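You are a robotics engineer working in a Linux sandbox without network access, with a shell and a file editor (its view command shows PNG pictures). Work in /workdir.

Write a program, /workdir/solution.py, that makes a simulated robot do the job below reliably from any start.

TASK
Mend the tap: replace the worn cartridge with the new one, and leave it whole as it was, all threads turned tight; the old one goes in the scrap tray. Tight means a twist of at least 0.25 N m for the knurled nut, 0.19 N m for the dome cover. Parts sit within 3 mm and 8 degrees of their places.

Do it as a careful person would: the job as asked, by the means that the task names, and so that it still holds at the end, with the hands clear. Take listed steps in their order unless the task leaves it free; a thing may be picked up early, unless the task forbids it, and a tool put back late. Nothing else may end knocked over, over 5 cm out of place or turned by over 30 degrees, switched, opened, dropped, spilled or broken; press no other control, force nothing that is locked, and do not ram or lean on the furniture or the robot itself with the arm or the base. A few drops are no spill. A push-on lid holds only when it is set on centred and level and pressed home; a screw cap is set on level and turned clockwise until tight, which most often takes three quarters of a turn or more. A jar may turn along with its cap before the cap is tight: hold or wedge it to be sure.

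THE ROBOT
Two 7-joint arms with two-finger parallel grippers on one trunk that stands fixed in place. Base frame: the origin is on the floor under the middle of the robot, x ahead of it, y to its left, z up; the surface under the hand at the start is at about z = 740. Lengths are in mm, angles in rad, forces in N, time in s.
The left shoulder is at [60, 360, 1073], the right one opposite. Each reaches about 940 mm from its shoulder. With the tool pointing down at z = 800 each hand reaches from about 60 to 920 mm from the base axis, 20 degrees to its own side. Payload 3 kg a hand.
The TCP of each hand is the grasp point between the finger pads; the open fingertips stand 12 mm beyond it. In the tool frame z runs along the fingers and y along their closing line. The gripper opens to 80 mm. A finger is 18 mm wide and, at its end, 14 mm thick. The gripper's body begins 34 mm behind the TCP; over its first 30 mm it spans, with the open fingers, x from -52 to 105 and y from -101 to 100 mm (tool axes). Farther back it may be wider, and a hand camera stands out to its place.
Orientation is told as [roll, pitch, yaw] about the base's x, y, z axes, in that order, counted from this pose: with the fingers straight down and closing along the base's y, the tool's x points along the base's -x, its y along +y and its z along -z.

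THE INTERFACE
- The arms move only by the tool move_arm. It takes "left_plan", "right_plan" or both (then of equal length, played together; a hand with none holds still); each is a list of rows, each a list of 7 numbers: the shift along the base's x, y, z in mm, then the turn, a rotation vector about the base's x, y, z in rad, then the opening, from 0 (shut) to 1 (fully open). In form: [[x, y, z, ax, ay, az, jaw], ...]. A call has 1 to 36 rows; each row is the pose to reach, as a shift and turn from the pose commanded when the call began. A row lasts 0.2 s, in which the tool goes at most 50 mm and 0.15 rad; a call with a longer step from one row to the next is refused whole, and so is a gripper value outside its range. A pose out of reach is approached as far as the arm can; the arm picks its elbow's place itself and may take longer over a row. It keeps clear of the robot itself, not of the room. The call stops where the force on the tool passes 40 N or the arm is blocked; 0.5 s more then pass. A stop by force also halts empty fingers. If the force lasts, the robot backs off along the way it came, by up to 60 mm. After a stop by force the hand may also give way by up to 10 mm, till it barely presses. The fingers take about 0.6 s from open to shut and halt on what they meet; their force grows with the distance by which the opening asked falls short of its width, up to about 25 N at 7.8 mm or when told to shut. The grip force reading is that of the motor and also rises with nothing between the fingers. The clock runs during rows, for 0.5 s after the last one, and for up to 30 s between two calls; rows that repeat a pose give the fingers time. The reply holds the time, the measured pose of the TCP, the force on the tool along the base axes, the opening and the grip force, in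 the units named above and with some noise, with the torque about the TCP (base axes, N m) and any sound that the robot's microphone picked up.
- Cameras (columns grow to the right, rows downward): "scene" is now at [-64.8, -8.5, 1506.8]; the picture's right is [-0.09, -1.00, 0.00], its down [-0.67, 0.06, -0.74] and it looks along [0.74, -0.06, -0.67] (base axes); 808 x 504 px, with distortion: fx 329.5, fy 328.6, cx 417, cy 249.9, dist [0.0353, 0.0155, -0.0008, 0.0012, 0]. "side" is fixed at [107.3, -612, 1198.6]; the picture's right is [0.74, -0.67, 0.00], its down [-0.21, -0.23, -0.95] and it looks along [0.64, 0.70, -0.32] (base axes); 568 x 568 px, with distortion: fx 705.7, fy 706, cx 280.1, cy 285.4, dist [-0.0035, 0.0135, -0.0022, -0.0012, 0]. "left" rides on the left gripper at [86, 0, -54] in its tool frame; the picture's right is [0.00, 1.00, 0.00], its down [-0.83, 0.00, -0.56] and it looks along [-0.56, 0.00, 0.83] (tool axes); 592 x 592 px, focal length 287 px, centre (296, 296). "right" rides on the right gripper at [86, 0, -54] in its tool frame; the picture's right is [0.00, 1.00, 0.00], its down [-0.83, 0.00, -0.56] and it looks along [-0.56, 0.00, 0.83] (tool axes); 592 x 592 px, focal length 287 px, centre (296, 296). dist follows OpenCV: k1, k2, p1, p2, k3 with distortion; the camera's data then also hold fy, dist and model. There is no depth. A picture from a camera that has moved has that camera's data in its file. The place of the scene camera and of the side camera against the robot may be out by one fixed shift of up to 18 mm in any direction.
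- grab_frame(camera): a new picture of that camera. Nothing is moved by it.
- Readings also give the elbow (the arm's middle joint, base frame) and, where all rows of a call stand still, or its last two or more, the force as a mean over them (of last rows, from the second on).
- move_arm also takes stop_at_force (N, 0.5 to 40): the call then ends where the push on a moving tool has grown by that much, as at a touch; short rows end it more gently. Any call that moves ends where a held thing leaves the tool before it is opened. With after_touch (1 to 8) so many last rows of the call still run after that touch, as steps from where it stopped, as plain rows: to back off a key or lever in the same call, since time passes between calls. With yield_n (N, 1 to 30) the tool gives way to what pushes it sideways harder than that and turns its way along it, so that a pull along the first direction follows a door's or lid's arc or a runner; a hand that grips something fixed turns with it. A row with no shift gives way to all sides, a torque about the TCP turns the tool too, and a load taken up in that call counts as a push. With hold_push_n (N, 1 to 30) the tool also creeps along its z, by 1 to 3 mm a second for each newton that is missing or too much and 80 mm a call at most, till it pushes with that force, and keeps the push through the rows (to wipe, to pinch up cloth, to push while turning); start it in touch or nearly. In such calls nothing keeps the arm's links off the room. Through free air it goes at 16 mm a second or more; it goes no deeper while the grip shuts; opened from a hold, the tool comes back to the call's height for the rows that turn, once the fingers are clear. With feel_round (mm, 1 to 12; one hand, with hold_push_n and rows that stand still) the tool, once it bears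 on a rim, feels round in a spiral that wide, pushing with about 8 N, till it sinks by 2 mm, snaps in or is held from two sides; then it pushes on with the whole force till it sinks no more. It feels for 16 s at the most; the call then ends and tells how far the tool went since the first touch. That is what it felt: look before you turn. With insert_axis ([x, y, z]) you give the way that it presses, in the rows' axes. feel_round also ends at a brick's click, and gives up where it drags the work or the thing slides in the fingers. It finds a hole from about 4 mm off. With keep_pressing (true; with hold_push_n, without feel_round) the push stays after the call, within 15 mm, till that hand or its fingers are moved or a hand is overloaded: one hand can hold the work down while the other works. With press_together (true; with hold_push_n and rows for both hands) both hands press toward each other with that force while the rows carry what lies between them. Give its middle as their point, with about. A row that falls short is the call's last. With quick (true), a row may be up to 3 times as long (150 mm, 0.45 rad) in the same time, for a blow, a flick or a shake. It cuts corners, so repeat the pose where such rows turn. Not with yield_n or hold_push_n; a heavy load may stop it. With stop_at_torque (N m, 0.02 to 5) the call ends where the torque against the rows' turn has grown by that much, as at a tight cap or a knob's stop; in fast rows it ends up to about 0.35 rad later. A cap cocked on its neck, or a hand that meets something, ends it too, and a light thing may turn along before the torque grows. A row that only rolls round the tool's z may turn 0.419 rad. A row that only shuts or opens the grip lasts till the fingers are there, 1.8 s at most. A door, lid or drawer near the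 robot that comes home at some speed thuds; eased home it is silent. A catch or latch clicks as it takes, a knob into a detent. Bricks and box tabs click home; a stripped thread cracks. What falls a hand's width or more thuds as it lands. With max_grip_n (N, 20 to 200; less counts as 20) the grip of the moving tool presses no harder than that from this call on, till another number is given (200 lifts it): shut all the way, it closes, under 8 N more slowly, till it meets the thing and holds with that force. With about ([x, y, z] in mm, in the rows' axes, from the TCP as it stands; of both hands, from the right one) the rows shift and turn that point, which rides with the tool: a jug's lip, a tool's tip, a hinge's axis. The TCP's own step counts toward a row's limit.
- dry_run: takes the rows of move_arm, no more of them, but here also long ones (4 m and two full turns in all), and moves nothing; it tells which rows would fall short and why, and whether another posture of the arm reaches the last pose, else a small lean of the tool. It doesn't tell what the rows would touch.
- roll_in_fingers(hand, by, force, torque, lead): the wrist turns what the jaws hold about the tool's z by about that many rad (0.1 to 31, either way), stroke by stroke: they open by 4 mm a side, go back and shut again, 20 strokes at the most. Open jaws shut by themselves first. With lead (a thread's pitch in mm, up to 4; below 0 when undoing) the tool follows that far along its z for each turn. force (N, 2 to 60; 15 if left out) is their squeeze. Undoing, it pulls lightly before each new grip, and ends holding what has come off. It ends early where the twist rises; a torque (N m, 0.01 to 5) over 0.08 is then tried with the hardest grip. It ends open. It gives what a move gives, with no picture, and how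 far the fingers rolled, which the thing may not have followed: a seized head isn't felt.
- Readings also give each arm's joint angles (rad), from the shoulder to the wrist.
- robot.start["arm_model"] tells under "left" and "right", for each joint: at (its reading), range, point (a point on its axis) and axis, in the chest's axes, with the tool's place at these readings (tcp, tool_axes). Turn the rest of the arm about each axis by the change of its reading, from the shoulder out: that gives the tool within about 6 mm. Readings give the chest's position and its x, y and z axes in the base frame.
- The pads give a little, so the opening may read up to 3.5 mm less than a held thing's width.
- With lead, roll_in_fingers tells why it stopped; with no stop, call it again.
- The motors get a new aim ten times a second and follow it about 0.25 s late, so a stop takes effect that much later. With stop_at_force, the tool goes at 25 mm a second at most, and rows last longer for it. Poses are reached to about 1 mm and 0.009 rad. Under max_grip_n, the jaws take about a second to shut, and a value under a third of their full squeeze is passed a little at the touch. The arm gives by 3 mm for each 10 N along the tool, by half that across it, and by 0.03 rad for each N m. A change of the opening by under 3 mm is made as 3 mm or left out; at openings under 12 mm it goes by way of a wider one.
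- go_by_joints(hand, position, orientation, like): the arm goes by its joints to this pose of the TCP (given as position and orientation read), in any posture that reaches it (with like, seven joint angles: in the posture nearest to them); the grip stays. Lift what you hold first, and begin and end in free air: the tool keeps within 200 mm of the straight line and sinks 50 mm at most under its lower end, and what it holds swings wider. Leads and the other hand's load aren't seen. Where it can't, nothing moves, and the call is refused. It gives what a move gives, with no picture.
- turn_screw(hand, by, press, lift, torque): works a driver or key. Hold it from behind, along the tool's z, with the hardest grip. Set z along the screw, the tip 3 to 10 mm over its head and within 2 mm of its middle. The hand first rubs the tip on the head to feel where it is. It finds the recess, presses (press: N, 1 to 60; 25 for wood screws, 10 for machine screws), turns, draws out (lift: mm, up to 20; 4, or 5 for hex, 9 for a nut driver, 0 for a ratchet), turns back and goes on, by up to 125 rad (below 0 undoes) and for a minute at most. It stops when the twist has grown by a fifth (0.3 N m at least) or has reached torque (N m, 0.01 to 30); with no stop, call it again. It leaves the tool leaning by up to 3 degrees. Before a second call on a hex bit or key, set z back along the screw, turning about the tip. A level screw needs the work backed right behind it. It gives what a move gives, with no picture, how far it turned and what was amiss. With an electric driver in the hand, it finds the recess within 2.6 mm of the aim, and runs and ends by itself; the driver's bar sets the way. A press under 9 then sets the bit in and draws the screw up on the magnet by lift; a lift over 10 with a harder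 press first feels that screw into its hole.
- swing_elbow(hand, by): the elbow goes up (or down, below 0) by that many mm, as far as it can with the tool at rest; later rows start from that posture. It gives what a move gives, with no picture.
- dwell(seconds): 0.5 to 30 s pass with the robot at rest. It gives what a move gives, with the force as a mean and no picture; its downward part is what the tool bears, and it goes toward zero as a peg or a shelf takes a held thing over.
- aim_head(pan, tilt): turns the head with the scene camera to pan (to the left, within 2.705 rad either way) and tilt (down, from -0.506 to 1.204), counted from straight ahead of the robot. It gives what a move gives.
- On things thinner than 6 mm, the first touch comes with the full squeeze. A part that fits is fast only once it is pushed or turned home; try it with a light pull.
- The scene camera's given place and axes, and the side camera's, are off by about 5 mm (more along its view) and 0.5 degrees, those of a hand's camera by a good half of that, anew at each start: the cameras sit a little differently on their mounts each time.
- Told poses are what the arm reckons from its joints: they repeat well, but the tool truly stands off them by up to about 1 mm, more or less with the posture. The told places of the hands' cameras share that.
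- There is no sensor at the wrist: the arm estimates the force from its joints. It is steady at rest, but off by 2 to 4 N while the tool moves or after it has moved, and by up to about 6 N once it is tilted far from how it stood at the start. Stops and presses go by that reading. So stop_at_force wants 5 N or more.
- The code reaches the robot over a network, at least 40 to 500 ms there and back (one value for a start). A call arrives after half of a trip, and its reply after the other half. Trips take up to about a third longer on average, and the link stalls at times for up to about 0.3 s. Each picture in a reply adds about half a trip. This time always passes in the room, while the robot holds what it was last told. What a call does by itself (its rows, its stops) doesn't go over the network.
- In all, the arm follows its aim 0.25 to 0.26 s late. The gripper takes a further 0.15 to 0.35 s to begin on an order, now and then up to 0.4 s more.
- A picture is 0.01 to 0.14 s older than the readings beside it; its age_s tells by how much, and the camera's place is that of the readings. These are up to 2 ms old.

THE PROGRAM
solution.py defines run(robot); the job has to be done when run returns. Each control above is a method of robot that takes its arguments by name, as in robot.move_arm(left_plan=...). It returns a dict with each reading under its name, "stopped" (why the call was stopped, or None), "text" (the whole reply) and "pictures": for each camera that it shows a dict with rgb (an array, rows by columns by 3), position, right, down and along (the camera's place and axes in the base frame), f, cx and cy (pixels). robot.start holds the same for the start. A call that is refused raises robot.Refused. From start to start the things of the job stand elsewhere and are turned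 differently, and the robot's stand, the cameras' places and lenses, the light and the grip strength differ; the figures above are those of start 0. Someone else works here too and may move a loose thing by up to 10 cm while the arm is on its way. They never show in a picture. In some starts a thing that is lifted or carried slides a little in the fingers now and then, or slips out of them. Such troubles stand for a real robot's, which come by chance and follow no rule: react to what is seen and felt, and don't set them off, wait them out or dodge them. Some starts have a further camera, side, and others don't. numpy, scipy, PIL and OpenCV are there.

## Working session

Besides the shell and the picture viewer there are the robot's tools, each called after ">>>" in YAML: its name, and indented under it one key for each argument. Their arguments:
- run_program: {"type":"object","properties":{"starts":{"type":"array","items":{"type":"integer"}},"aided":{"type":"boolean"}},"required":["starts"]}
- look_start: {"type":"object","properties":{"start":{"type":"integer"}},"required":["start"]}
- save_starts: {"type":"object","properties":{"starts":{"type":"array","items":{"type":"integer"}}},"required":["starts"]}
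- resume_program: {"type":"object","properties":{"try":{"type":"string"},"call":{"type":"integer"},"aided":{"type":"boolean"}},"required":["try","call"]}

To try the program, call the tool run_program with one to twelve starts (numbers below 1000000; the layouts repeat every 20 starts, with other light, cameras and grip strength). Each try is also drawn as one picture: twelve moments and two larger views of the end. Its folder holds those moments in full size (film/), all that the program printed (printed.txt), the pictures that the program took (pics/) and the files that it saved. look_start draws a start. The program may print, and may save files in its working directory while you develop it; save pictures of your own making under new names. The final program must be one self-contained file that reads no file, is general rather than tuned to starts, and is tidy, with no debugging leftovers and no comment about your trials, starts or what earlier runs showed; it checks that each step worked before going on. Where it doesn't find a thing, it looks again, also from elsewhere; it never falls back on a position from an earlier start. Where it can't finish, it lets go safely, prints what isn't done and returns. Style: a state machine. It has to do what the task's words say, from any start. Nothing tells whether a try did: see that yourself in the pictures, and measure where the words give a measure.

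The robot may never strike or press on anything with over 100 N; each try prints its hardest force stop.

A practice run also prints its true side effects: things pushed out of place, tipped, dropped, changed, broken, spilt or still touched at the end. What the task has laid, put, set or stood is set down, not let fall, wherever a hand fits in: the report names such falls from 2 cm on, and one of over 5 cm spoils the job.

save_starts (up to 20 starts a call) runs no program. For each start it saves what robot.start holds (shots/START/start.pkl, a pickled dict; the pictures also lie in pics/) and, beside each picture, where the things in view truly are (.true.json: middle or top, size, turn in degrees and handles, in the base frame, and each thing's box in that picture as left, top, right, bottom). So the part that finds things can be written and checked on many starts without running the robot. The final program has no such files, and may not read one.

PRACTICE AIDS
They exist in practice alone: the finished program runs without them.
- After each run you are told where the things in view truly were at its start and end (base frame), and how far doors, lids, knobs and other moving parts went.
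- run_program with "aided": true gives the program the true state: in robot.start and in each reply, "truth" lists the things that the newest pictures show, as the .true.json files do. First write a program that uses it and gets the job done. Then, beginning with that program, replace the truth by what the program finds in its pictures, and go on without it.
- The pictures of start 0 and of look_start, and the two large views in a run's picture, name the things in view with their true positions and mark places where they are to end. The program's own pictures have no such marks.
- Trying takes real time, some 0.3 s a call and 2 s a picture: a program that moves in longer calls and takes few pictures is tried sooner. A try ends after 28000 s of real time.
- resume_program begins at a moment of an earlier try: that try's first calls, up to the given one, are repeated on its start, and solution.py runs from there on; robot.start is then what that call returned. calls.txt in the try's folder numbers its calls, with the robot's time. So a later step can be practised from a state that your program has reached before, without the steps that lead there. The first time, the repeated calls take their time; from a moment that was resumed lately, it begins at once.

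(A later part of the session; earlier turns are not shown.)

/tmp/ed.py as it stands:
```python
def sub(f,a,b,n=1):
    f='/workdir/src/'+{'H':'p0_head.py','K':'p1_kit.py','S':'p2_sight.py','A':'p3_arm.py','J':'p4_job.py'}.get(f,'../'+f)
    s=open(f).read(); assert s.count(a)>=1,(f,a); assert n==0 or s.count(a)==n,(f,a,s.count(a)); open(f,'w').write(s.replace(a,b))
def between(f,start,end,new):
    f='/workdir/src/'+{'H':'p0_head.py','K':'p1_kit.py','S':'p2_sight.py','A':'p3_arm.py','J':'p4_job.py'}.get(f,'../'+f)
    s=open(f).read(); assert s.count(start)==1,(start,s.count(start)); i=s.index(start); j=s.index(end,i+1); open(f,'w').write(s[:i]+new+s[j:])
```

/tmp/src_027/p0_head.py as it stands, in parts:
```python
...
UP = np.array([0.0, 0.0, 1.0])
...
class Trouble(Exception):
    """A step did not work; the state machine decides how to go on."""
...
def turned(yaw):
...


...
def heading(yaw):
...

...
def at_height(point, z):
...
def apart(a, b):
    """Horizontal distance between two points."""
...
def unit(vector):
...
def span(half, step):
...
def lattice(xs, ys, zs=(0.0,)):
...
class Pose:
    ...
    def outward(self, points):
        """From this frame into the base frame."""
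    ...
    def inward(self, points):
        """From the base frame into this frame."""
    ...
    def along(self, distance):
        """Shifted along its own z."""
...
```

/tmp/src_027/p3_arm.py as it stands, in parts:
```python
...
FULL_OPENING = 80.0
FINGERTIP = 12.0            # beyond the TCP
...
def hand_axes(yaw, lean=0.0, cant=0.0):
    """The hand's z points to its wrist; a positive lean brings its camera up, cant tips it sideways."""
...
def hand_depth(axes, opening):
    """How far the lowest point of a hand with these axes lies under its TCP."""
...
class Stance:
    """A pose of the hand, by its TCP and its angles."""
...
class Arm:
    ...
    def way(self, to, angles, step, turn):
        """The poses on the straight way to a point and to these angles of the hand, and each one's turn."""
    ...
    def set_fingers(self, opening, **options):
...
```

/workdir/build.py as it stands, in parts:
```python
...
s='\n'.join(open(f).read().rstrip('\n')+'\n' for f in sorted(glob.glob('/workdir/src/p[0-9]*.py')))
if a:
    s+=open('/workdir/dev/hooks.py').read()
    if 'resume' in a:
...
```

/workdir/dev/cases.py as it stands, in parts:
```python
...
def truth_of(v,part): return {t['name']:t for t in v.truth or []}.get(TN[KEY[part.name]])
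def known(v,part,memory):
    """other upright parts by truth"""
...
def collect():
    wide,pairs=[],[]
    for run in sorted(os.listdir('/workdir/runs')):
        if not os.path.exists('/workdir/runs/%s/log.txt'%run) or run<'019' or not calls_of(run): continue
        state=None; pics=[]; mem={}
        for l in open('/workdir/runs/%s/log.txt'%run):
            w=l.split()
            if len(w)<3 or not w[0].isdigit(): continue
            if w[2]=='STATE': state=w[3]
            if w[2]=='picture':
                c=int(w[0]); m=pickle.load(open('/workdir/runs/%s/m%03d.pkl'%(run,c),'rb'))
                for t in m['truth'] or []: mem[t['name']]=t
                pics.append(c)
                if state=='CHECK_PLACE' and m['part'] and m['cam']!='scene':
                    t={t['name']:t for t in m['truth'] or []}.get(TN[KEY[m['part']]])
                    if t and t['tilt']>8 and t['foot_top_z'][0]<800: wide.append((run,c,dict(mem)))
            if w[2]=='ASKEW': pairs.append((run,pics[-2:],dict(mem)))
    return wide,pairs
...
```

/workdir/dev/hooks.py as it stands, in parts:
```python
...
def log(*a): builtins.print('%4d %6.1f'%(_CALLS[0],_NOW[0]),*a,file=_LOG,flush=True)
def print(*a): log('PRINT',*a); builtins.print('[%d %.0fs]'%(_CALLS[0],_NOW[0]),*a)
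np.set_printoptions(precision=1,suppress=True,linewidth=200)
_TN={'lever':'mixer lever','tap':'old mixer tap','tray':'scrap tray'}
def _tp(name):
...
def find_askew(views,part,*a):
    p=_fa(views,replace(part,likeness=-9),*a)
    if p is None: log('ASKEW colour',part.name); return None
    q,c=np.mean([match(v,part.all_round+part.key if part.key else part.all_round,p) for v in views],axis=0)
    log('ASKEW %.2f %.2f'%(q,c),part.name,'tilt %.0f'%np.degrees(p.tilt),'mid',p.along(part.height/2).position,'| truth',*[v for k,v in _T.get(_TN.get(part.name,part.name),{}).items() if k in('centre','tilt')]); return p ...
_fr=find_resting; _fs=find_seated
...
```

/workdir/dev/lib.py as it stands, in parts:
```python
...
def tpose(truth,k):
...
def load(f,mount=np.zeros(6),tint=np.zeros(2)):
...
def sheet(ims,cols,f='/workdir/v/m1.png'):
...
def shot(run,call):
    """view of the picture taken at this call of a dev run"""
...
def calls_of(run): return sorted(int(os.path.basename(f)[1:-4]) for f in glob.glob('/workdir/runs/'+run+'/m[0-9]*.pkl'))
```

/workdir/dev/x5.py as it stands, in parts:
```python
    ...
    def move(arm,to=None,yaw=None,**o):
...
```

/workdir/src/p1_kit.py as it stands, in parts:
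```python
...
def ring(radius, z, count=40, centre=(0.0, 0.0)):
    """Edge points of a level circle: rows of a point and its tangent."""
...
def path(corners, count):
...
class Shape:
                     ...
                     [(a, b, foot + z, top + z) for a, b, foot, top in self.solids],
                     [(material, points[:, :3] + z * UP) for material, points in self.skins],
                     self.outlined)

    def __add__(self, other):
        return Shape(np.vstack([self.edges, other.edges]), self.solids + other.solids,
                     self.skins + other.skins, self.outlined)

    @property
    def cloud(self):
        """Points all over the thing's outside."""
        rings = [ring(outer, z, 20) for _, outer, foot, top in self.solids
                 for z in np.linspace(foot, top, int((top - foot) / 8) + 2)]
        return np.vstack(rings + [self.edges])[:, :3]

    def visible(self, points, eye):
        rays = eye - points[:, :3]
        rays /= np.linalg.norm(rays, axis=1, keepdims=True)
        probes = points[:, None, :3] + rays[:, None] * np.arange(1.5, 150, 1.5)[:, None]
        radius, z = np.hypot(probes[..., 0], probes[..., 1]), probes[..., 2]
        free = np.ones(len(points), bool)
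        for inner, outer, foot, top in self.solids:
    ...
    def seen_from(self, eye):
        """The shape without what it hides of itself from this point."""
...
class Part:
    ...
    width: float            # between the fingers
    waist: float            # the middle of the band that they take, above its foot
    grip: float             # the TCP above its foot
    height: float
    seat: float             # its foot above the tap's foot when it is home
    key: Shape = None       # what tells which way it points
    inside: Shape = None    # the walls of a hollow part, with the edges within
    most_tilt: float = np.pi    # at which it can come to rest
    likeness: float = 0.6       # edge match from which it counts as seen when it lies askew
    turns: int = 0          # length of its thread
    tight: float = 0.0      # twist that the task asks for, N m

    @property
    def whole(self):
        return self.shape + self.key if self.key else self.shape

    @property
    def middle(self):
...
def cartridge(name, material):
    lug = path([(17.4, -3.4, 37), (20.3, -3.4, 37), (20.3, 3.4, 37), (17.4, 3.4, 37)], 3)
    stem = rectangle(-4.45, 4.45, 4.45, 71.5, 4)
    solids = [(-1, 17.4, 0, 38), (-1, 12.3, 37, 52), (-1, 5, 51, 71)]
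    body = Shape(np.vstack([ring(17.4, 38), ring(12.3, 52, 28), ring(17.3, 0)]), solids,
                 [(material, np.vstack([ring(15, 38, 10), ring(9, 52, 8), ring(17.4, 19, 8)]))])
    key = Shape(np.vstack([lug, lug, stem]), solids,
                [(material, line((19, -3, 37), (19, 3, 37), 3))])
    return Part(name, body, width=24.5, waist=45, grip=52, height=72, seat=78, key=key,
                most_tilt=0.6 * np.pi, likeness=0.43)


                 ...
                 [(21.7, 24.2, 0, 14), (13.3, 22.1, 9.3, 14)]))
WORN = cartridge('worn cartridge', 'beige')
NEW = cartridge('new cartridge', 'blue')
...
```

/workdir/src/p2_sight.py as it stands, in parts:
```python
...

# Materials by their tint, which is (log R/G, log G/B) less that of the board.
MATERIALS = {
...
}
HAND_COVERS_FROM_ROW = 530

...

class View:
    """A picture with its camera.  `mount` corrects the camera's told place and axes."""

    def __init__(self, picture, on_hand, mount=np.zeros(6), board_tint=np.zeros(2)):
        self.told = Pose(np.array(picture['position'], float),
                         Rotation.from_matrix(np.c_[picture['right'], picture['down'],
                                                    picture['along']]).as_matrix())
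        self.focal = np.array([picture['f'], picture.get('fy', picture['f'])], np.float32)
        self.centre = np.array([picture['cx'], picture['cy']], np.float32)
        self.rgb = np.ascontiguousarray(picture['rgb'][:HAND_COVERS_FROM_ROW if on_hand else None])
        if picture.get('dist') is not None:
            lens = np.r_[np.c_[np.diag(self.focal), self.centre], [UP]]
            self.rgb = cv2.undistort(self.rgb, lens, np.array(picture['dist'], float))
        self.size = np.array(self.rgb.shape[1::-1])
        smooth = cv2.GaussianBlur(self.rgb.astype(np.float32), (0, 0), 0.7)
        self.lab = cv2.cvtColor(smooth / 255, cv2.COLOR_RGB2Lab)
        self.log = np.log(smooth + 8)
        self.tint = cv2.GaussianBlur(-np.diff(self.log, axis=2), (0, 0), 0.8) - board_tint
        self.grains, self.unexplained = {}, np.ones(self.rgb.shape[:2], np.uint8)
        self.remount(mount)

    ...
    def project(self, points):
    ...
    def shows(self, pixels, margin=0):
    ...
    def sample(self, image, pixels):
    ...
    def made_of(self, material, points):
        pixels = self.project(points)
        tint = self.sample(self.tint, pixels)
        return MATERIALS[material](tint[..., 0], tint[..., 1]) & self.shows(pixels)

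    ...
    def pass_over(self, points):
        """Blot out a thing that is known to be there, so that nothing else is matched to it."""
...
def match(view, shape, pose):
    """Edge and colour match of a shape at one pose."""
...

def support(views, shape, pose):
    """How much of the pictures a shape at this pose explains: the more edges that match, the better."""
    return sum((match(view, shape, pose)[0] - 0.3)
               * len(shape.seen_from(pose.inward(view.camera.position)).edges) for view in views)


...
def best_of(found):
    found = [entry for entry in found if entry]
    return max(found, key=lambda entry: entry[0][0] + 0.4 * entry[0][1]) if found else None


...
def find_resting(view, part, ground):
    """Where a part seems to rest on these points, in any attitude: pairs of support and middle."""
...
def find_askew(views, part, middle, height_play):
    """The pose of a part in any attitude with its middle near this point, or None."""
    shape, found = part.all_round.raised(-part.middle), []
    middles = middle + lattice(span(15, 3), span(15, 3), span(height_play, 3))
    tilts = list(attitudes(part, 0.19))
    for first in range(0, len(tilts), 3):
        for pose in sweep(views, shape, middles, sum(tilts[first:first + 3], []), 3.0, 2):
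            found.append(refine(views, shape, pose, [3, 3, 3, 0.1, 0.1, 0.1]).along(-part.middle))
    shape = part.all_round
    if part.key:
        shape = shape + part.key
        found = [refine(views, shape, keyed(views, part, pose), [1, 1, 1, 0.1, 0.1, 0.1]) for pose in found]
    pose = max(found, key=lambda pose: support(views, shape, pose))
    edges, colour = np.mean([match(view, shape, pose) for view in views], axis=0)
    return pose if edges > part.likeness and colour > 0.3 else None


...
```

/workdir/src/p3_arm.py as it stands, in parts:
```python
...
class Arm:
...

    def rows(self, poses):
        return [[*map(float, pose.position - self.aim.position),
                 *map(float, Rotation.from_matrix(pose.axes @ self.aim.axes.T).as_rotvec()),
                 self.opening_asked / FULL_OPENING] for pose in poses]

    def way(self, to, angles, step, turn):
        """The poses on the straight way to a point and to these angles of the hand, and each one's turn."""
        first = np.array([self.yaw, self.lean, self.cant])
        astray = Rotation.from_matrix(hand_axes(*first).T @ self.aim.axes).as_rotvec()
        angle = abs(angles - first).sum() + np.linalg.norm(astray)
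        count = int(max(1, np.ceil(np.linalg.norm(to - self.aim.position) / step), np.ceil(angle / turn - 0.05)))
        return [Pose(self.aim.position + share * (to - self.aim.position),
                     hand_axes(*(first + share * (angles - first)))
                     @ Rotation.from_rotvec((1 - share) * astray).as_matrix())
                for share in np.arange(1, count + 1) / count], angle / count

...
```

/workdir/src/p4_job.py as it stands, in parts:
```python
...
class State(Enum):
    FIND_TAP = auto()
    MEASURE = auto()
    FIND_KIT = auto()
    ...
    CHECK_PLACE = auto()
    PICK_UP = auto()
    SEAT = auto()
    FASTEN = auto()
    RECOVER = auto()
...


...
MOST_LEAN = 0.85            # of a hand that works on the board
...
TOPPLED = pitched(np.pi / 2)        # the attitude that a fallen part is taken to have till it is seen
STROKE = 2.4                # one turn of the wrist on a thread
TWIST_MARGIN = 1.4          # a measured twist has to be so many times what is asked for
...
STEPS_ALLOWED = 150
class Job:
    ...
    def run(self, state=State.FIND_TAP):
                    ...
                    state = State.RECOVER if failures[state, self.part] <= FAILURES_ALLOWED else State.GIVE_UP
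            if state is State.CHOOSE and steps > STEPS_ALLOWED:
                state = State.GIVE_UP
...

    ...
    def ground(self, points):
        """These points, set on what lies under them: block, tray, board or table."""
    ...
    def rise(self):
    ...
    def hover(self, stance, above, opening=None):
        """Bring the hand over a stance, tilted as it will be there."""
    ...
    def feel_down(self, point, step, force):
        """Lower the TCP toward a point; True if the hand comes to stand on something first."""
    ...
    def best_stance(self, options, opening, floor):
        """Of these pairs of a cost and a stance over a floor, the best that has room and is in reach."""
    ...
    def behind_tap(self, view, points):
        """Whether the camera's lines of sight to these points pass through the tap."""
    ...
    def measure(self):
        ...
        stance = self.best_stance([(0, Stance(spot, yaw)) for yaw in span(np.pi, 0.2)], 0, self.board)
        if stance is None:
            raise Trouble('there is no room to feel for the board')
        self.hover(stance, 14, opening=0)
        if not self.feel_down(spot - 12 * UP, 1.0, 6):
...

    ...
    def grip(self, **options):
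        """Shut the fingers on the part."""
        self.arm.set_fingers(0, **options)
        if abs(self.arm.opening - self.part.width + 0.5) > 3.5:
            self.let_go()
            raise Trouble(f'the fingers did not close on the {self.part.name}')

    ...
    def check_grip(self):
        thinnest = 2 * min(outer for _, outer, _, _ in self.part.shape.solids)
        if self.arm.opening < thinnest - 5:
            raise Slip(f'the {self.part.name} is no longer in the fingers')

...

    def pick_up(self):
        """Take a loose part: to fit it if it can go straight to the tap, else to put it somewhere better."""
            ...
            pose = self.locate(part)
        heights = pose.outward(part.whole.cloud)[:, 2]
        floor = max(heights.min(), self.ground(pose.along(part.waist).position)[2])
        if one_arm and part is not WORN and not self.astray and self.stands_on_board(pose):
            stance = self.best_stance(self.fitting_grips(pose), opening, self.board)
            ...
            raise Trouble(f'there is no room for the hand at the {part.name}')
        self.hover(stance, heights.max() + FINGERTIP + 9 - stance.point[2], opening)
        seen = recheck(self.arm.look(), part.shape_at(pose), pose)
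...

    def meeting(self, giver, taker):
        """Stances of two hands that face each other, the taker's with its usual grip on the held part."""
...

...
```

View /workdir/v/m1.png

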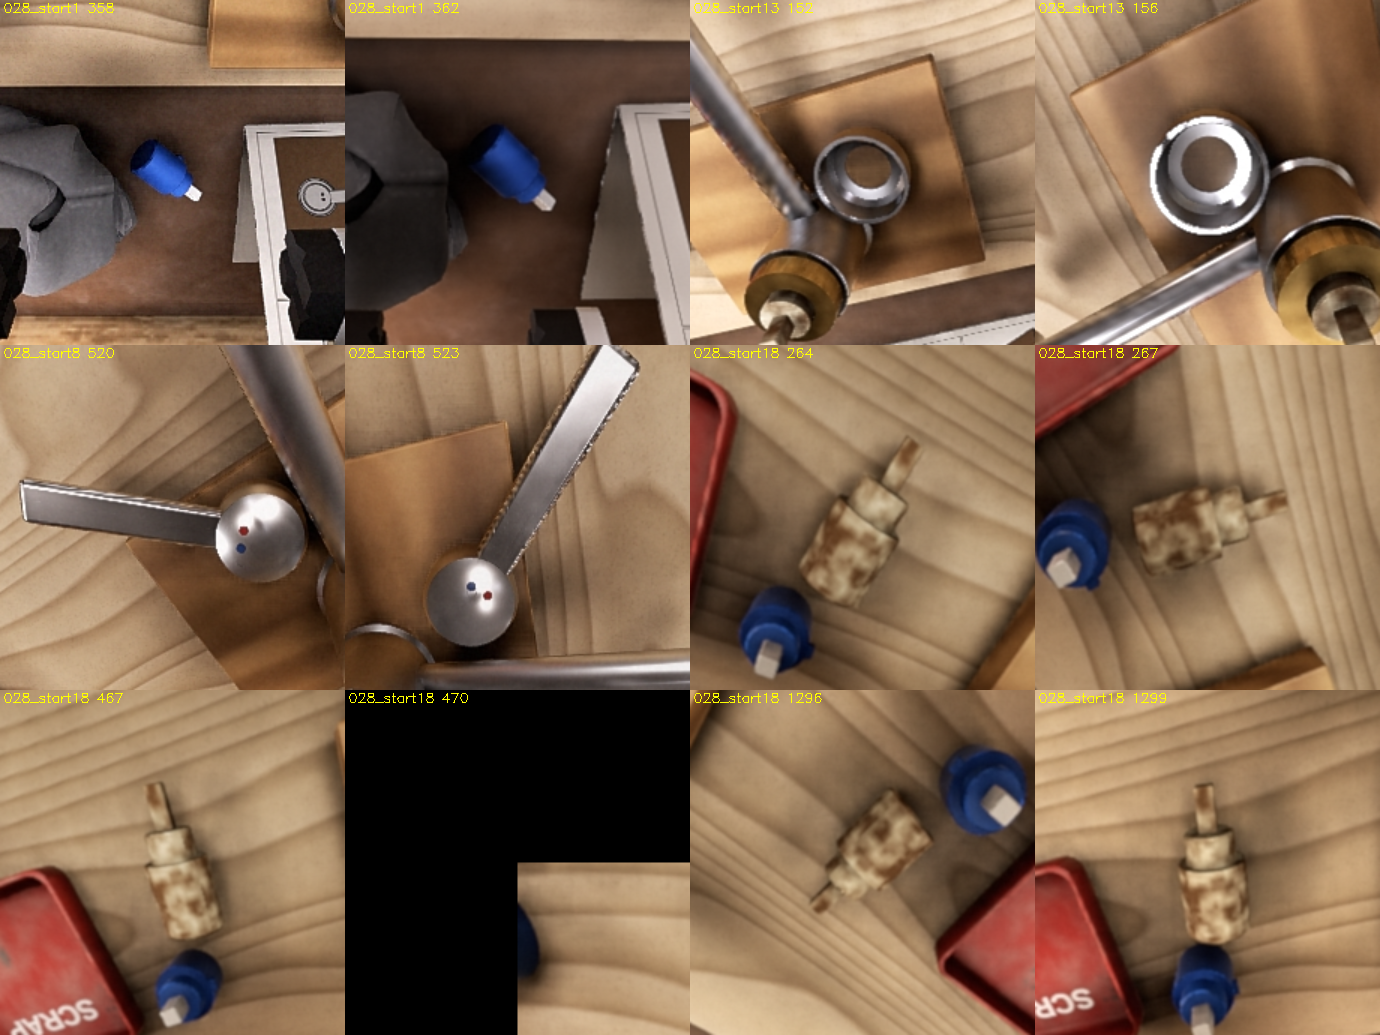

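```bash
cd /workdir; cat > /tmp/t7.py <<'E'
exec(open('/workdir/dev/cases.py').read().split("if __name__")[0])
def mottle(v,s1=1.0,s2=3.0):
    r,g,b=cv2.split(cv2.GaussianBlur(v.log,(0,0),s1)); 
    ch=(g+b)/2
    gx,gy=(cv2.Sobel(ch,cv2.CV_32F,*o)/8 for o in((1,0),(0,1)))
    xx,yy,xy=(cv2.GaussianBlur(a,(0,0),s2) for a in(gx*gx,gy*gy,gx*gy))
    return np.sqrt(np.maximum((xx+yy)/2-np.hypot((xx-yy)/2,xy),0))
if __name__=='__main__':
  ims=[]
  for run,c in (('028_start18',270),('028_start18',300),('028_start18',264),('027_start17',245)):
    c=[x for x in calls_of(run) if x<=c][-1]; v=shot(run,c); m=mottle(v); print(run,c,np.median(m),truth_of(v,WORN))
    ims+= [cv2.resize(v.rgb,(444,398)),cv2.resize(cv2.applyColorMap(np.uint8(np.clip(m/0.04,0,1)*255),cv2.COLORMAP_JET)[:,:,::-1],(444,398))]
  sheet(ims,4)
E
python /tmp/t7.py
```

```text
028_start18 270 0.006704897 {'name': 'worn cartridge', 'centre': [636.0, -2.0, 771.0], 'size': [35.0, 38.0, 72.0], 'yaw': -99.0, 'tilt': 85, 'foot_top_z': [749.0, 794.0]}
028_start18 300 0.0076063536 {'name': 'worn cartridge', 'centre': [636.0, -2.0, 771.0], 'size': [35.0, 38.0, 72.0], 'yaw': -99.0, 'tilt': 85, 'foot_top_z': [749.0, 794.0]}
028_start18 264 0.0072618662 {'name': 'worn cartridge', 'centre': [636.0, -2.0, 771.0], 'size': [35.0, 38.0, 72.0], 'yaw': -99.0, 'tilt': 85, 'foot_top_z': [749.0, 794.0]}
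027_start17 245 0.0056075193 None
```

View /workdir/v/m1.png

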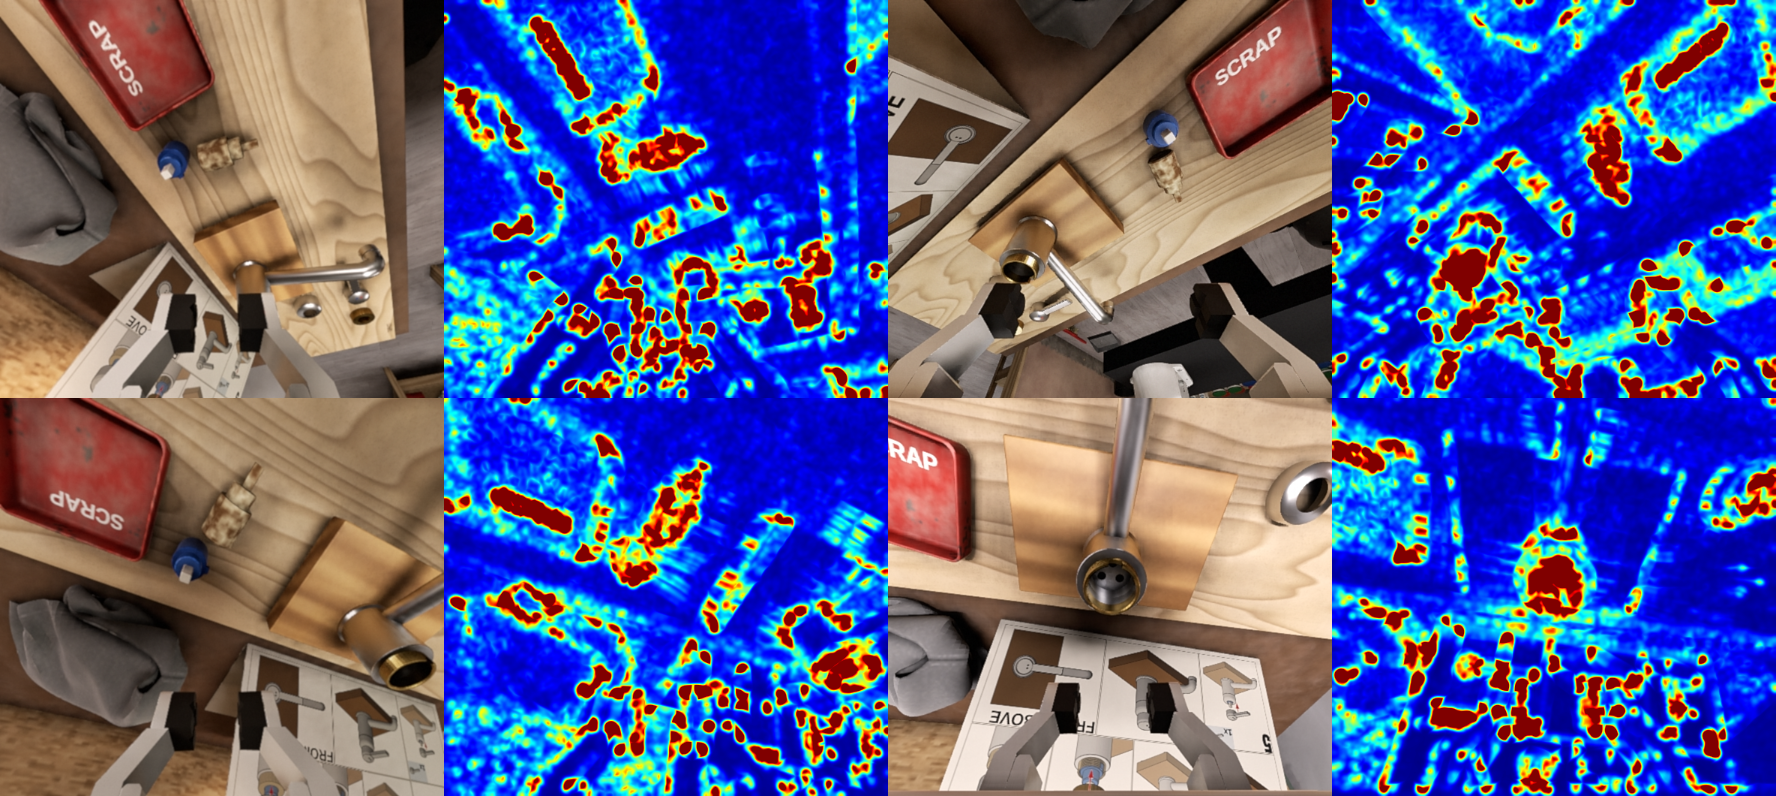

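```bash
cd /workdir; cat > /tmp/e2.py <<'E'
exec(open('/tmp/ed.py').read())
between('S','# Materials by their tint','HAND_COVERS','''# Materials by their tint, which is (log R/G, log G/B) less that of the board, and by how spotty they are.
MATERIALS = {
    'beige': lambda u, v, spots: (abs(u - 0.04) < 0.2) & (abs(v - 0.04) < 0.2),
    'rusty': lambda u, v, spots: (abs(u - 0.08) < 0.22) & (abs(v - 0.12) < 0.24) & (spots > 2.5),
    'oak': lambda u, v, spots: (u > 0.02) & (u < 0.35) & (v > 0.07) & (v < 0.35),
    'blue': lambda u, v, spots: (u < -0.25) & (v < -0.42),
    'red': lambda u, v, spots: (u > 0.25) & (v < 0.08),
}
''')
sub('S','''class View:''','''def spots_of(image):
    """How much a picture varies round each pixel in its calmest direction, as against its usual pixel."""
    light = cv2.GaussianBlur(image[..., 1:].mean(2), (0, 0), 1.0)
    gx, gy = (cv2.Sobel(light, cv2.CV_32F, *order) for order in ((1, 0), (0, 1)))
    xx, yy, xy = (cv2.GaussianBlur(product, (0, 0), 3.0) for product in (gx * gx, gy * gy, gx * gy))
    spots = np.sqrt(np.maximum((xx + yy) / 2 - np.hypot((xx - yy) / 2, xy), 0))
    return spots / np.clip(np.median(spots), 0.04, 0.07)


class View:''')
sub('S',"        self.grains, self.unexplained","        self.spots = spots_of(self.log)\n        self.grains, self.unexplained")
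sub('S',"MATERIALS[material](tint[..., 0], tint[..., 1]) & self.shows(pixels)","MATERIALS[material](tint[..., 0], tint[..., 1], self.sample(self.spots, pixels)) & self.shows(pixels)")
sub('K',"cartridge('worn cartridge', 'beige')","cartridge('worn cartridge', 'rusty')")
sub('K',"np.vstack([ring(15, 38, 10), ring(9, 52, 8), ring(17.4, 19, 8)]))])","np.vstack([ring(15, 38, 10), ring(9, 52, 8), ring(17.4, 10, 9), ring(17.4, 26, 8)]))])")
E
python /tmp/e2.py; cat > /tmp/t8.py <<'E'
exec(open('/workdir/dev/cases.py').read().split("if __name__")[0])
# skin share of the worn cartridge at located (true) poses, in all pictures that show it
out=[]
for run in sorted(os.listdir('/workdir/runs')):
    f='/workdir/runs/%s/log.txt'%run
    if run<'019' or not os.path.exists(f): continue
    pics=[]
    for l in open(f):
        w=l.split()
        if len(w)>2 and w[2]=='picture': pics.append(int(w[0]))
        m=re.search(r'LOCATE worn cartridge \[(.*?)\] yaw (\S+) tilt 0.0 ERR \[(.*?)\]',l)
        if m and np.abs(np.array(m[3].split(),float)).max()<4:
            v=shot(run,pics[-1]); p=Pose(np.array(m[1].split(),float),turned(np.radians(float(m[2]))))
            P=p.outward(WORN.shape.seen_from(p.inward(v.camera.position)).skins[0][1][:,:3]); px=v.project(P)
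            t=v.sample(v.tint,px); s=v.sample(v.spots,px)
            out.append((run,*np.round(match(v,WORN.shape,p),2),np.percentile(t[:,0],[10,90]).round(2),np.percentile(t[:,1],[10,90]).round(2),np.percentile(s,[10,50]).round(1)))
for o in sorted(out,key=lambda o:o[2])[:14]: print(*o)
print(len(out),np.median([o[2] for o in out]))
E
python /tmp/t8.py
```

```text
028_start15 0.64 0.62 [0.06 0.27] [0.09 0.46] [3.1 6.4]
027_start4 0.71 0.67 [-0.09  0.08] [-0.1   0.09] [1.2 3. ]
028_start8 0.61 0.7 [0.03 0.28] [0.02 0.44] [5.6 7.8]
027_start16 0.67 0.71 [0.07 0.28] [0.08 0.44] [5.6 9.8]
027_start4 0.66 0.71 [-0.05  0.18] [-0.02  0.4 ] [3.3 7.6]
028_start1 0.68 0.71 [0.03 0.27] [0.06 0.52] [5.1 8.2]
028_start18 0.5 0.75 [0.01 0.24] [0.05 0.6 ] [5.7 8.8]
027_start14 0.56 0.8 [-0.01  0.17] [0.01 0.54] [5.3 8.6]
028_start5 0.66 0.82 [0.  0.2] [0.04 0.47] [3.9 7.5]
028_start0 0.75 0.83 [-0.05  0.1 ] [-0.04  0.1 ] [2.4 4.4]
028_start15 0.72 0.83 [0.   0.19] [0.02 0.17] [2.5 4.1]
028_start3 0.76 0.83 [-0.02  0.16] [-0.01  0.17] [2.4 4.1]
028_start11 0.64 0.85 [0.02 0.27] [0.04 0.36] [4.5 8.1]
019_start0 0.79 0.89 [-0.05  0.12] [-0.04  0.11] [2.5 4.5]
49 0.94
```

```bash
cd /workdir; python - <<'E'
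exec(open('/tmp/ed.py').read())
sub('S',"(abs(u - 0.08) < 0.22) & (abs(v - 0.12) < 0.24) & (spots > 2.5)","(abs(u - 0.09) < 0.23) & (abs(v - 0.2) < 0.33) & (spots > 2.5)")
E
cat > /tmp/t9.py <<'E'
exec(open('/workdir/dev/cases.py').read().split("if __name__")[0])
from multiprocessing import Pool
cv2.setNumThreads(1)
def cases():
    W,P=[],[]
    for run in sorted(os.listdir('/workdir/runs')):
        f='/workdir/runs/%s/log.txt'%run
        if run<'027' or not os.path.exists(f): continue
        pics=[]; mem={}; w_=[]; p_=[]
        for l in open(f):
            w=l.split()
            if len(w)<3: continue
            if w[2]=='picture':
                c=int(w[0]); pics.append(c); m=pickle.load(open('/workdir/runs/%s/m%03d.pkl'%(run,c),'rb'))
                for t in m['truth'] or []: mem[t['name']]=t
            if w[2]=='LEADS' and m['part']=='worn cartridge': w_.append((run,pics[-1],dict(mem)))
            k=re.search(r'ASKEW (\S+) \S+ worn cartridge tilt \d+ mid \[(.*?)\] \| truth \[(.*?)\]',l)
            if k:
                mid=np.array(k[2].split(),float); t=np.array(k[3].split(','),float); p_.append((run,pics[-2:],dict(mem),mid,t,float(k[1])))
        W+=w_[:14]; P+=[p for p in p_ if np.linalg.norm(p[3]-p[4])<30]+sorted([p for p in p_ if np.linalg.norm(p[3]-p[4])>=30],key=lambda p:-p[5])[:9]
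    return W,P
def prep(run,c,mem):
    v=shot(run,c)
    for p,pose in known(v,WORN,mem): v.pass_over(pose.outward(p.whole.cloud))
    return v
def wide(a):
    run,c,mem=a; v=prep(*a); j=Job.__new__(Job); j.tap=v.tap; j.board=v.tap.position[2]; j.tray=tpose([mem['scrap tray']],'tray')
    t=np.array(mem['worn cartridge']['centre']); point=at_height(v.hand.position,j.board)
    g=j.ground(point+lattice(span(188,4),span(188,4))); L=find_resting(v,WORN,g[~j.behind_tap(v,g)])
    inside=abs(t-point)[:2].max()<188 and v.shows(v.project(t),10)
    return '%s %d in=%d %s'%(run,c,inside,[('*' if apart(m,t)<25 else '')+'%.0f'%w for w,m in L[:4]])
def pair(a):
    run,cs,mem,mid,t,old=a; vs=[prep(run,c,mem) for c in cs]
    p=find_askew(vs,replace(WORN,likeness=-9),mid,15)
    if p is None: return '%s %s old %.2f off %.0f -> None'%(run,cs,old,np.linalg.norm(mid-t))
    return '%s %s old %.2f off %.0f -> %s err %.0f tilt %.0f/%d'%(run,cs,old,np.linalg.norm(mid-t),np.mean([match(v,WORN.all_round+WORN.key,p) for v in vs],0),np.linalg.norm(p.along(36).position-t),np.degrees(p.tilt),mem['worn cartridge']['tilt'])
if __name__=='__main__':
    W,P=cases(); print(len(W),len(P))
    with Pool(2) as pool:
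        if 'w' in sys.argv[1]:
            for r in pool.imap(wide,W): print(r,flush=True)
        if 'p' in sys.argv[1]:
            for r in pool.imap(pair,P): print(r,flush=True)
E
time OMP_NUM_THREADS=1 OPENBLAS_NUM_THREADS=1 python /tmp/t9.py wp
```

```text
37 52
027_start17 248 in=0 ['22', '13', '12', '10']
027_start17 261 in=0 ['28', '18', '9', '5']
027_start17 282 in=1 ['*33', '24', '18', '16']
027_start17 297 in=0 ['5', '5']
027_start17 317 in=0 ['34', '21', '17', '10']
027_start17 320 in=0 ['12', '11', '11', '6']
027_start17 341 in=1 ['*27', '10', '9']
027_start17 356 in=0 ['9', '8', '6', '6']
027_start17 367 in=1 ['15', '11', '9', '9']
027_start17 402 in=0 ['13', '11', '10', '8']
027_start17 414 in=0 ['20', '16']
027_start17 429 in=1 ['32', '20', '16', '14']
027_start17 444 in=0 ['7', '6', '4']
027_start17 465 in=0 ['32', '31', '15', '13']
027_start18 273 in=1 ['22', '12', '6', '5']
027_start18 285 in=1 ['23', '14', '10', '5']
027_start18 294 in=1 ['11', '11', '11', '8']
027_start18 309 in=0 ['18', '9', '8', '7']
027_start18 324 in=1 ['26', '8', '8', '4']
027_start18 345 in=1 ['16', '15', '14', '11']
027_start18 361 in=0 ['13', '8', '7', '7']
027_start18 377 in=0 ['18', '15', '14', '12']
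027_start18 386 in=0 ['12', '11', '9', '5']
028_start18 270 in=1 ['*24', '10', '8']
028_start18 300 in=1 ['*38', '11', '8', '8']
028_start18 315 in=1 ['*41', '16', '14', '9']
028_start18 332 in=1 ['*42', '16', '15', '9']
028_start18 347 in=0 ['22', '13', '9', '4']
028_start18 364 in=0 ['21', '18', '15', '11']
028_start18 379 in=0 ['15', '10', '6', '6']
028_start18 396 in=0 ['5']
028_start18 419 in=0 ['15', '11', '11', '4']
028_start18 447 in=1 ['*35', '6']
028_start18 467 in=1 ['*36', '27', '9', '9']
028_start18 486 in=0 ['11', '8', '5', '5']
028_start18 509 in=1 ['*41', '13', '7', '5']
028_start18 529 in=1 ['*42', '7', '7', '6']
027_start12 [247, 250] old 0.63 off 2 -> [0.63 0.85] err 2 tilt 0/0
027_start17 [285, 288] old 0.41 off 7 -> [0.4 1. ] err 8 tilt 96/90
027_start17 [599, 602] old 0.48 off 2 -> [0.4 1. ] err 2 tilt 90/90
027_start17 [799, 802] old 0.43 off 1 -> [0.4 1. ] err 12 tilt 84/90
027_start17 [922, 925] old 0.46 off 1 -> [0.46 1.  ] err 2 tilt 92/90
027_start17 [1064, 1067] old 0.46 off 2 -> [0.47 1.  ] err 2 tilt 87/90
027_start17 [438, 441] old 0.42 off 187 -> [0.32 0.37] err 189 tilt 60/90
027_start17 [344, 347] old 0.39 off 146 -> [0.35 0.57] err 147 tilt 68/90
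027_start17 [785, 788] old 0.39 off 229 -> None
027_start17 [977, 980] old 0.39 off 231 -> None
027_start17 [242, 245] old 0.38 off 250 -> [0.33 0.86] err 248 tilt 3/90
027_start17 [640, 643] old 0.38 off 127 -> [0.37 0.34] err 133 tilt 96/90
027_start17 [764, 767] old 0.38 off 188 -> [0.33 0.55] err 189 tilt 67/90
027_start17 [252, 255] old 0.37 off 189 -> None
027_start17 [577, 580] old 0.37 off 182 -> [0.34 0.69] err 181 tilt 76/90
027_start18 [261, 264] old 0.46 off 1 -> [0.47 0.97] err 2 tilt 3/9
027_start18 [418, 421] old 0.48 off 1 -> [0.48 0.98] err 1 tilt 2/9
027_start18 [355, 358] old 0.35 off 282 -> [0.32 0.39] err 269 tilt 105/9
027_start18 [303, 306] old 0.34 off 182 -> [0.35 0.3 ] err 189 tilt 111/9
027_start18 [411, 414] old 0.33 off 430 -> [0.37 0.61] err 430 tilt 85/9
027_start18 [297, 300] old 0.32 off 199 -> None
027_start18 [405, 408] old 0.32 off 445 -> [0.35 0.6 ] err 430 tilt 85/9
027_start18 [339, 342] old 0.31 off 278 -> [0.23 0.51] err 267 tilt 43/9
027_start18 [349, 352] old 0.30 off 179 -> [0.27 0.4 ] err 176 tilt 106/9
027_start18 [279, 282] old 0.27 off 177 -> None
027_start18 [364, 367] old 0.25 off 108 -> None
027_start7 [272, 275] old 0.72 off 2 -> [0.72 0.9 ] err 2 tilt 0/0
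027_start9 [380, 384] old 0.61 off 2 -> [0.61 0.92] err 2 tilt 0/0
028_start18 [264, 267] old 0.22 off 26 -> [0.47 1.  ] err 3 tilt 89/85
028_start18 [441, 444] old 0.23 off 29 -> [0.33 1.  ] err 22 tilt 3/85
028_start18 [601, 604] old 0.44 off 1 -> [0.46 1.  ] err 1 tilt 85/85
028_start18 [608, 611] old 0.42 off 2 -> [0.54 1.  ] err 2 tilt 87/85
028_start18 [770, 773] old 0.50 off 2 -> [0.57 1.  ] err 2 tilt 86/85
028_start18 [777, 780] old 0.37 off 3 -> [0.48 1.  ] err 3 tilt 82/85
028_start18 [841, 844] old 0.22 off 25 -> [0.56 0.95] err 2 tilt 84/85
028_start18 [953, 956] old 0.43 off 4 -> [0.54 1.  ] err 2 tilt 84/85
028_start18 [1113, 1117] old 0.38 off 2 -> [0.52 0.96] err 2 tilt 86/85
028_start18 [1281, 1284] old 0.43 off 2 -> [0.54 1.  ] err 2 tilt 85/85
028_start18 [1296, 1299] old 0.39 off 1 -> [0.48 0.98] err 2 tilt 86/85
028_start18 [1367, 1370] old 0.21 off 10 -> [0.54 1.  ] err 2 tilt 85/85
028_start18 [1445, 1448] old 0.49 off 2 -> [0.56 1.  ] err 2 tilt 86/85
028_start18 [1452, 1455] old 0.44 off 2 -> [0.59 1.  ] err 3 tilt 84/85
028_start18 [470, 473] old 0.56 off 263 -> [0.56 1.  ] err 261 tilt 29/85
028_start18 [617, 620] old 0.39 off 167 -> None
028_start18 [1236, 1240] old 0.39 off 221 -> [0.37 0.53] err 228 tilt 53/85
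028_start18 [801, 804] old 0.38 off 64 -> None
028_start18 [1432, 1435] old 0.38 off 602 -> None
028_start18 [405, 408] old 0.37 off 344 -> None
028_start18 [431, 434] old 0.37 off 444 -> [0.33 0.75] err 447 tilt 64/85
028_start18 [532, 535] old 0.37 off 59 -> None
028_start18 [992, 995] old 0.37 off 59 -> None
028_start3 [244, 247] old 0.68 off 3 -> [0.68 0.9 ] err 3 tilt 0/0
real	4m52.615s
user	9m16.299s
sys	0m1.827s
```

```bash
cd /workdir; cat > /tmp/e3.py <<'E'
exec(open('/tmp/ed.py').read())
sub('K',"    likeness: float = 0.6       # edge match from which it counts as seen when it lies askew\n","    likeness: float = 1.0       # from which it counts as seen when it lies askew\n")
sub('K',"likeness=0.43","likeness=0.77")
sub('S','''    edges, colour = np.mean([match(view, shape, pose) for view in views], axis=0)
    return pose if edges > part.likeness and colour > 0.3 else None
''','''    return pose if np.mean([likeness(match(view, shape, pose)) for view in views]) > part.likeness else None
''')
sub('S','''def support(views''','''def likeness(matches):
    """Edge and colour match in one number."""
    edges, colour = matches
    return edges + 0.4 * colour


def support(views''')
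sub('S','''    found = [entry for entry in found if entry]
    return max(found, key=lambda entry: entry[0][0] + 0.4 * entry[0][1]) if found else None
''','''    return max(filter(None, found), key=lambda entry: likeness(entry[0]), default=None)
''')
sub('dev/hooks.py',"if q>part.likeness","if q+.4*c>part.likeness")
# long turns in dry runs
between('A','    def rows(self, poses):','    def way(','''    def rows(self, poses):
        rows, last = [], np.zeros(3)
        for pose in poses:
            turn = Rotation.from_matrix(pose.axes @ self.aim.axes.T).as_rotvec()
            if np.linalg.norm(turn - last) > np.pi:     # past a half turn it has to go on the same way round
                turn -= 2 * np.pi * unit(turn)
            rows.append(np.r_[pose.position - self.aim.position, turn, self.opening_asked / FULL_OPENING].tolist())
            last = turn
        return rows

''')
sub('J','''        self.arm.set_fingers(0, **options)
        if abs(self.arm.opening - self.part.width + 0.5) > 3.5:
''','''        self.arm.set_fingers(0, **options)
        widest = max(self.part.diameters) if self.astray else self.part.width
        if not self.part.width - 4 < self.arm.opening < widest + 3:
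''')
sub('J','''        thinnest = 2 * min(outer for _, outer, _, _ in self.part.shape.solids)
        if self.arm.opening < thinnest - 5:
''','''        if self.arm.opening < min(self.part.diameters) - 5:
''')
sub('K','''    @property
    def all_round(self):''','''    @property
    def diameters(self):
        return [2 * outer for _, outer, _, _ in self.shape.solids]

    @property
    def all_round(self):''')
sub('J',"    PICK_UP = auto()\n","    PICK_UP = auto()\n    DRAG = auto()\n")
sub('J','''        if stance is None:
            raise Trouble(f'there is no room for the hand at the {part.name}')
''','''        if stance is None:
            return State.DRAG
''')
sub('J','''        heights = pose.outward(part.whole.cloud)[:, 2]
        floor = max(heights.min(), self.ground(pose.along(part.waist).position)[2])
''','''        floor, top = self.floor_and_top(pose)
''')
sub('J',"heights.max() + FINGERTIP + 9","top + FINGERTIP + 9")
sub('J','''    def pick_up(self):''','''    def floor_and_top(self, pose):
        """The heights between which the part lies at this pose."""
        heights = pose.outward(self.part.whole.cloud)[:, 2]
        return max(heights.min(), self.ground(pose.along(self.part.waist).position)[2]), heights.max()

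    def pick_up(self):''')
sub('J','''    def meeting(self, giver''','''    def way_to_room(self, middle, floor):
        """The level shift by which a part gets farthest from what stands round it, on a way that is free."""
        obstacles = self.obstacles(self.part)
        taken = cKDTree(obstacles[obstacles[:, 2] > floor + 2, :2])

        def merit(shift):
            room = taken.query((middle + np.linspace(0, 1, 6)[:, None] * shift)[:, :2])[0]
            return room.sum() - 50 * max(0, room[0] - room.min())

        return max((DRAG_LENGTH * heading(yaw) for yaw in span(np.pi, 0.2)), key=merit)

    def drag(self):
        """Where the fingers cannot get round a part, press their tips on it and draw it into the open."""
        arm, part = self.arm, self.part
        pose, self.astray = self.loose[part], True
        (floor, top), middle = self.floor_and_top(pose), pose.along(part.middle).position
        shift, crown = self.way_to_room(middle, floor), pose.outward(part.shape.cloud)[:, 2].max()
        options = []
        for yaw, lean, _ in lattice(span(np.pi, 0.2), span(MOST_LEAN, 0.17)):
            axes = hand_axes(yaw, lean)
            tip = axes @ [-9 * np.sign(lean), 0, -FINGERTIP]
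            stance = Stance(at_height(middle, crown - 4) - tip, yaw, lean)
            if stance.point[2] - hand_depth(axes, 0) > floor + 3:
                options.append((20 * abs(lean) - 0.2 * shift @ axes[:, 2], stance))
        stance = self.best_stance(options, 0, floor)
        if stance is None:
            raise Trouble(f'there is no room for the hand at the {part.name}')
        self.hover(stance, top - crown + 16, 0)
        if not self.feel_down(stance.point - 8 * UP, 1.2, 6):
            arm.shift(2.0)
        arm.shift(-2.5)
        arm.move(arm.aim.position + shift, step=4, stop_at_force=15)
        self.loose[part] = Pose(pose.position + shift, pose.axes)
        self.rise()
        return State.CHECK_PLACE

    def meeting(self, giver''')
sub('J',"STROKE = 2.4 ","DRAG_LENGTH = 36.0\nSTROKE = 2.4 ")
E
python /tmp/e3.py; grep -n "STATE PICK_UP" runs/028_start13/log.txt | head -2;  grep -n "STATE PICK_UP lever" runs/028_start8/log.txt | head -3; grep -n "STATE PICK_UP lever" runs/025_start11/log.txt | head -3; cat dev/x3.py
```

```text
178: 159  273.3 STATE PICK_UP dome cover left
199: 174  321.3 STATE PICK_UP dome cover left
585: 493  730.7 STATE PICK_UP lever left
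623: 526  780.5 STATE PICK_UP lever left
645: 543  805.4 STATE PICK_UP lever left
100:  94  210.4 STATE PICK_UP lever left
117: 106  247.5 STATE PICK_UP lever left
134: 118  286.1 STATE PICK_UP lever left
def _exp(job,first):
    job.tight={NUT,DOME}
    Job.choose=lambda s: State.CHECK_PLACE if s.astray else State.END
    f=Job.back_off
    def bo(s,arm):
        job.robot.grab_frame(camera='scene'); job.robot.grab_frame(camera='left'); job.robot.grab_frame(camera='right'); f(s,arm)
    Job.back_off=bo
    return first
EXPERIMENT=_exp
```

```bash
cd /workdir; python - <<'E'
exec(open('/tmp/ed.py').read())
sub('J',"if state is State.CHOOSE and steps > STEPS_ALLOWED:","if state in (State.CHOOSE, State.CHECK_PLACE) and steps > STEPS_ALLOWED:")
E
cat > dev/x6.py <<'E'
def _exp(job,first):
    Job.choose=lambda s: State.CHECK_PLACE if s.astray else State.END
    global STEPS_ALLOWED; STEPS_ALLOWED=16
    return first
EXPERIMENT=_exp
E
python build.py dev resume runs/028_start13 159 exp dev/x6.py
```

```text
2129 lines
```

>>> resume_program:
  try: "028_start13"
  call: 159
  aided: true

```text
start 13: the program ran to its end; ended at 416 s after 80 calls; force stops 0; side effects: none; picture: runs/029_start13/film.png
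truly, at the start (base frame, mm): new cartridge middle [465.0, -184.0, 788.0], turned -12.0 degrees; dome cover middle [640.0, 45.0, 869.0], turned -90.0 degrees; mixer lever middle [601.0, 45.0, 902.0], turned -90.0 degrees; scrap top [579.0, -144.0, 756.0], turned 83.0 degrees; scrap tray middle [579.0, -144.0, 766.0], turned 83.0 degrees; old mixer tap middle [576.0, 45.0, 810.0], turned -90.0 degrees; grey work shorts middle [849.0, -229.0, 773.0], its own corners (two of the hem, then the upper outer ends) [[803.0, -219.0, 741.0], [812.0, -348.0, 741.0], [916.0, -348.0, 746.0], [942.0, -199.0, 742.0]], the middle of its top edge [869.0, -305.0, 741.0], 18% lying open; tap leaflet middle [885.0, 154.0, 873.0], turned -88.0 degrees; tap kit board middle [570.0, 45.0, 746.0], turned -90.0 degrees
truly, at the end (base frame, mm): new cartridge middle [465.0, -184.0, 788.0], turned -12.0 degrees; knurled nut middle [640.0, 45.0, 865.0], turned -90.0 degrees; dome cover middle [526.0, -268.0, 764.0], turned 55.0 degrees; mixer lever middle [495.0, 208.0, 769.0], turned -7.0 degrees; worn cartridge middle [639.0, 45.0, 866.0], turned -90.0 degrees; scrap top [579.0, -144.0, 756.0], turned 83.0 degrees; scrap tray middle [579.0, -144.0, 766.0], turned 83.0 degrees; grey work shorts middle [849.0, -229.0, 773.0], its own corners (two of the hem, then the upper outer ends) [[803.0, -219.0, 741.0], [812.0, -348.0, 741.0], [916.0, -348.0, 746.0], [942.0, -199.0, 742.0]], the middle of its top edge [869.0, -305.0, 741.0], 18% lying open; folded work shorts middle [602.0, -586.0, 764.0], turned -89.0 degrees; folded work shorts middle [584.0, -601.0, 748.0], turned -91.0 degrees; old mixer tap middle [576.0, 45.0, 810.0], turned -90.0 degrees; tap kit board middle [570.0,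 45.0, 746.0], turned -90.0 degrees
[239 415s] Not done: the new cartridge is not fast in its place; the knurled nut is not fast in its place; the dome cover is not fast in its place; the lever is not fast in its place; the worn cartridge is not in the scrap tray.
```

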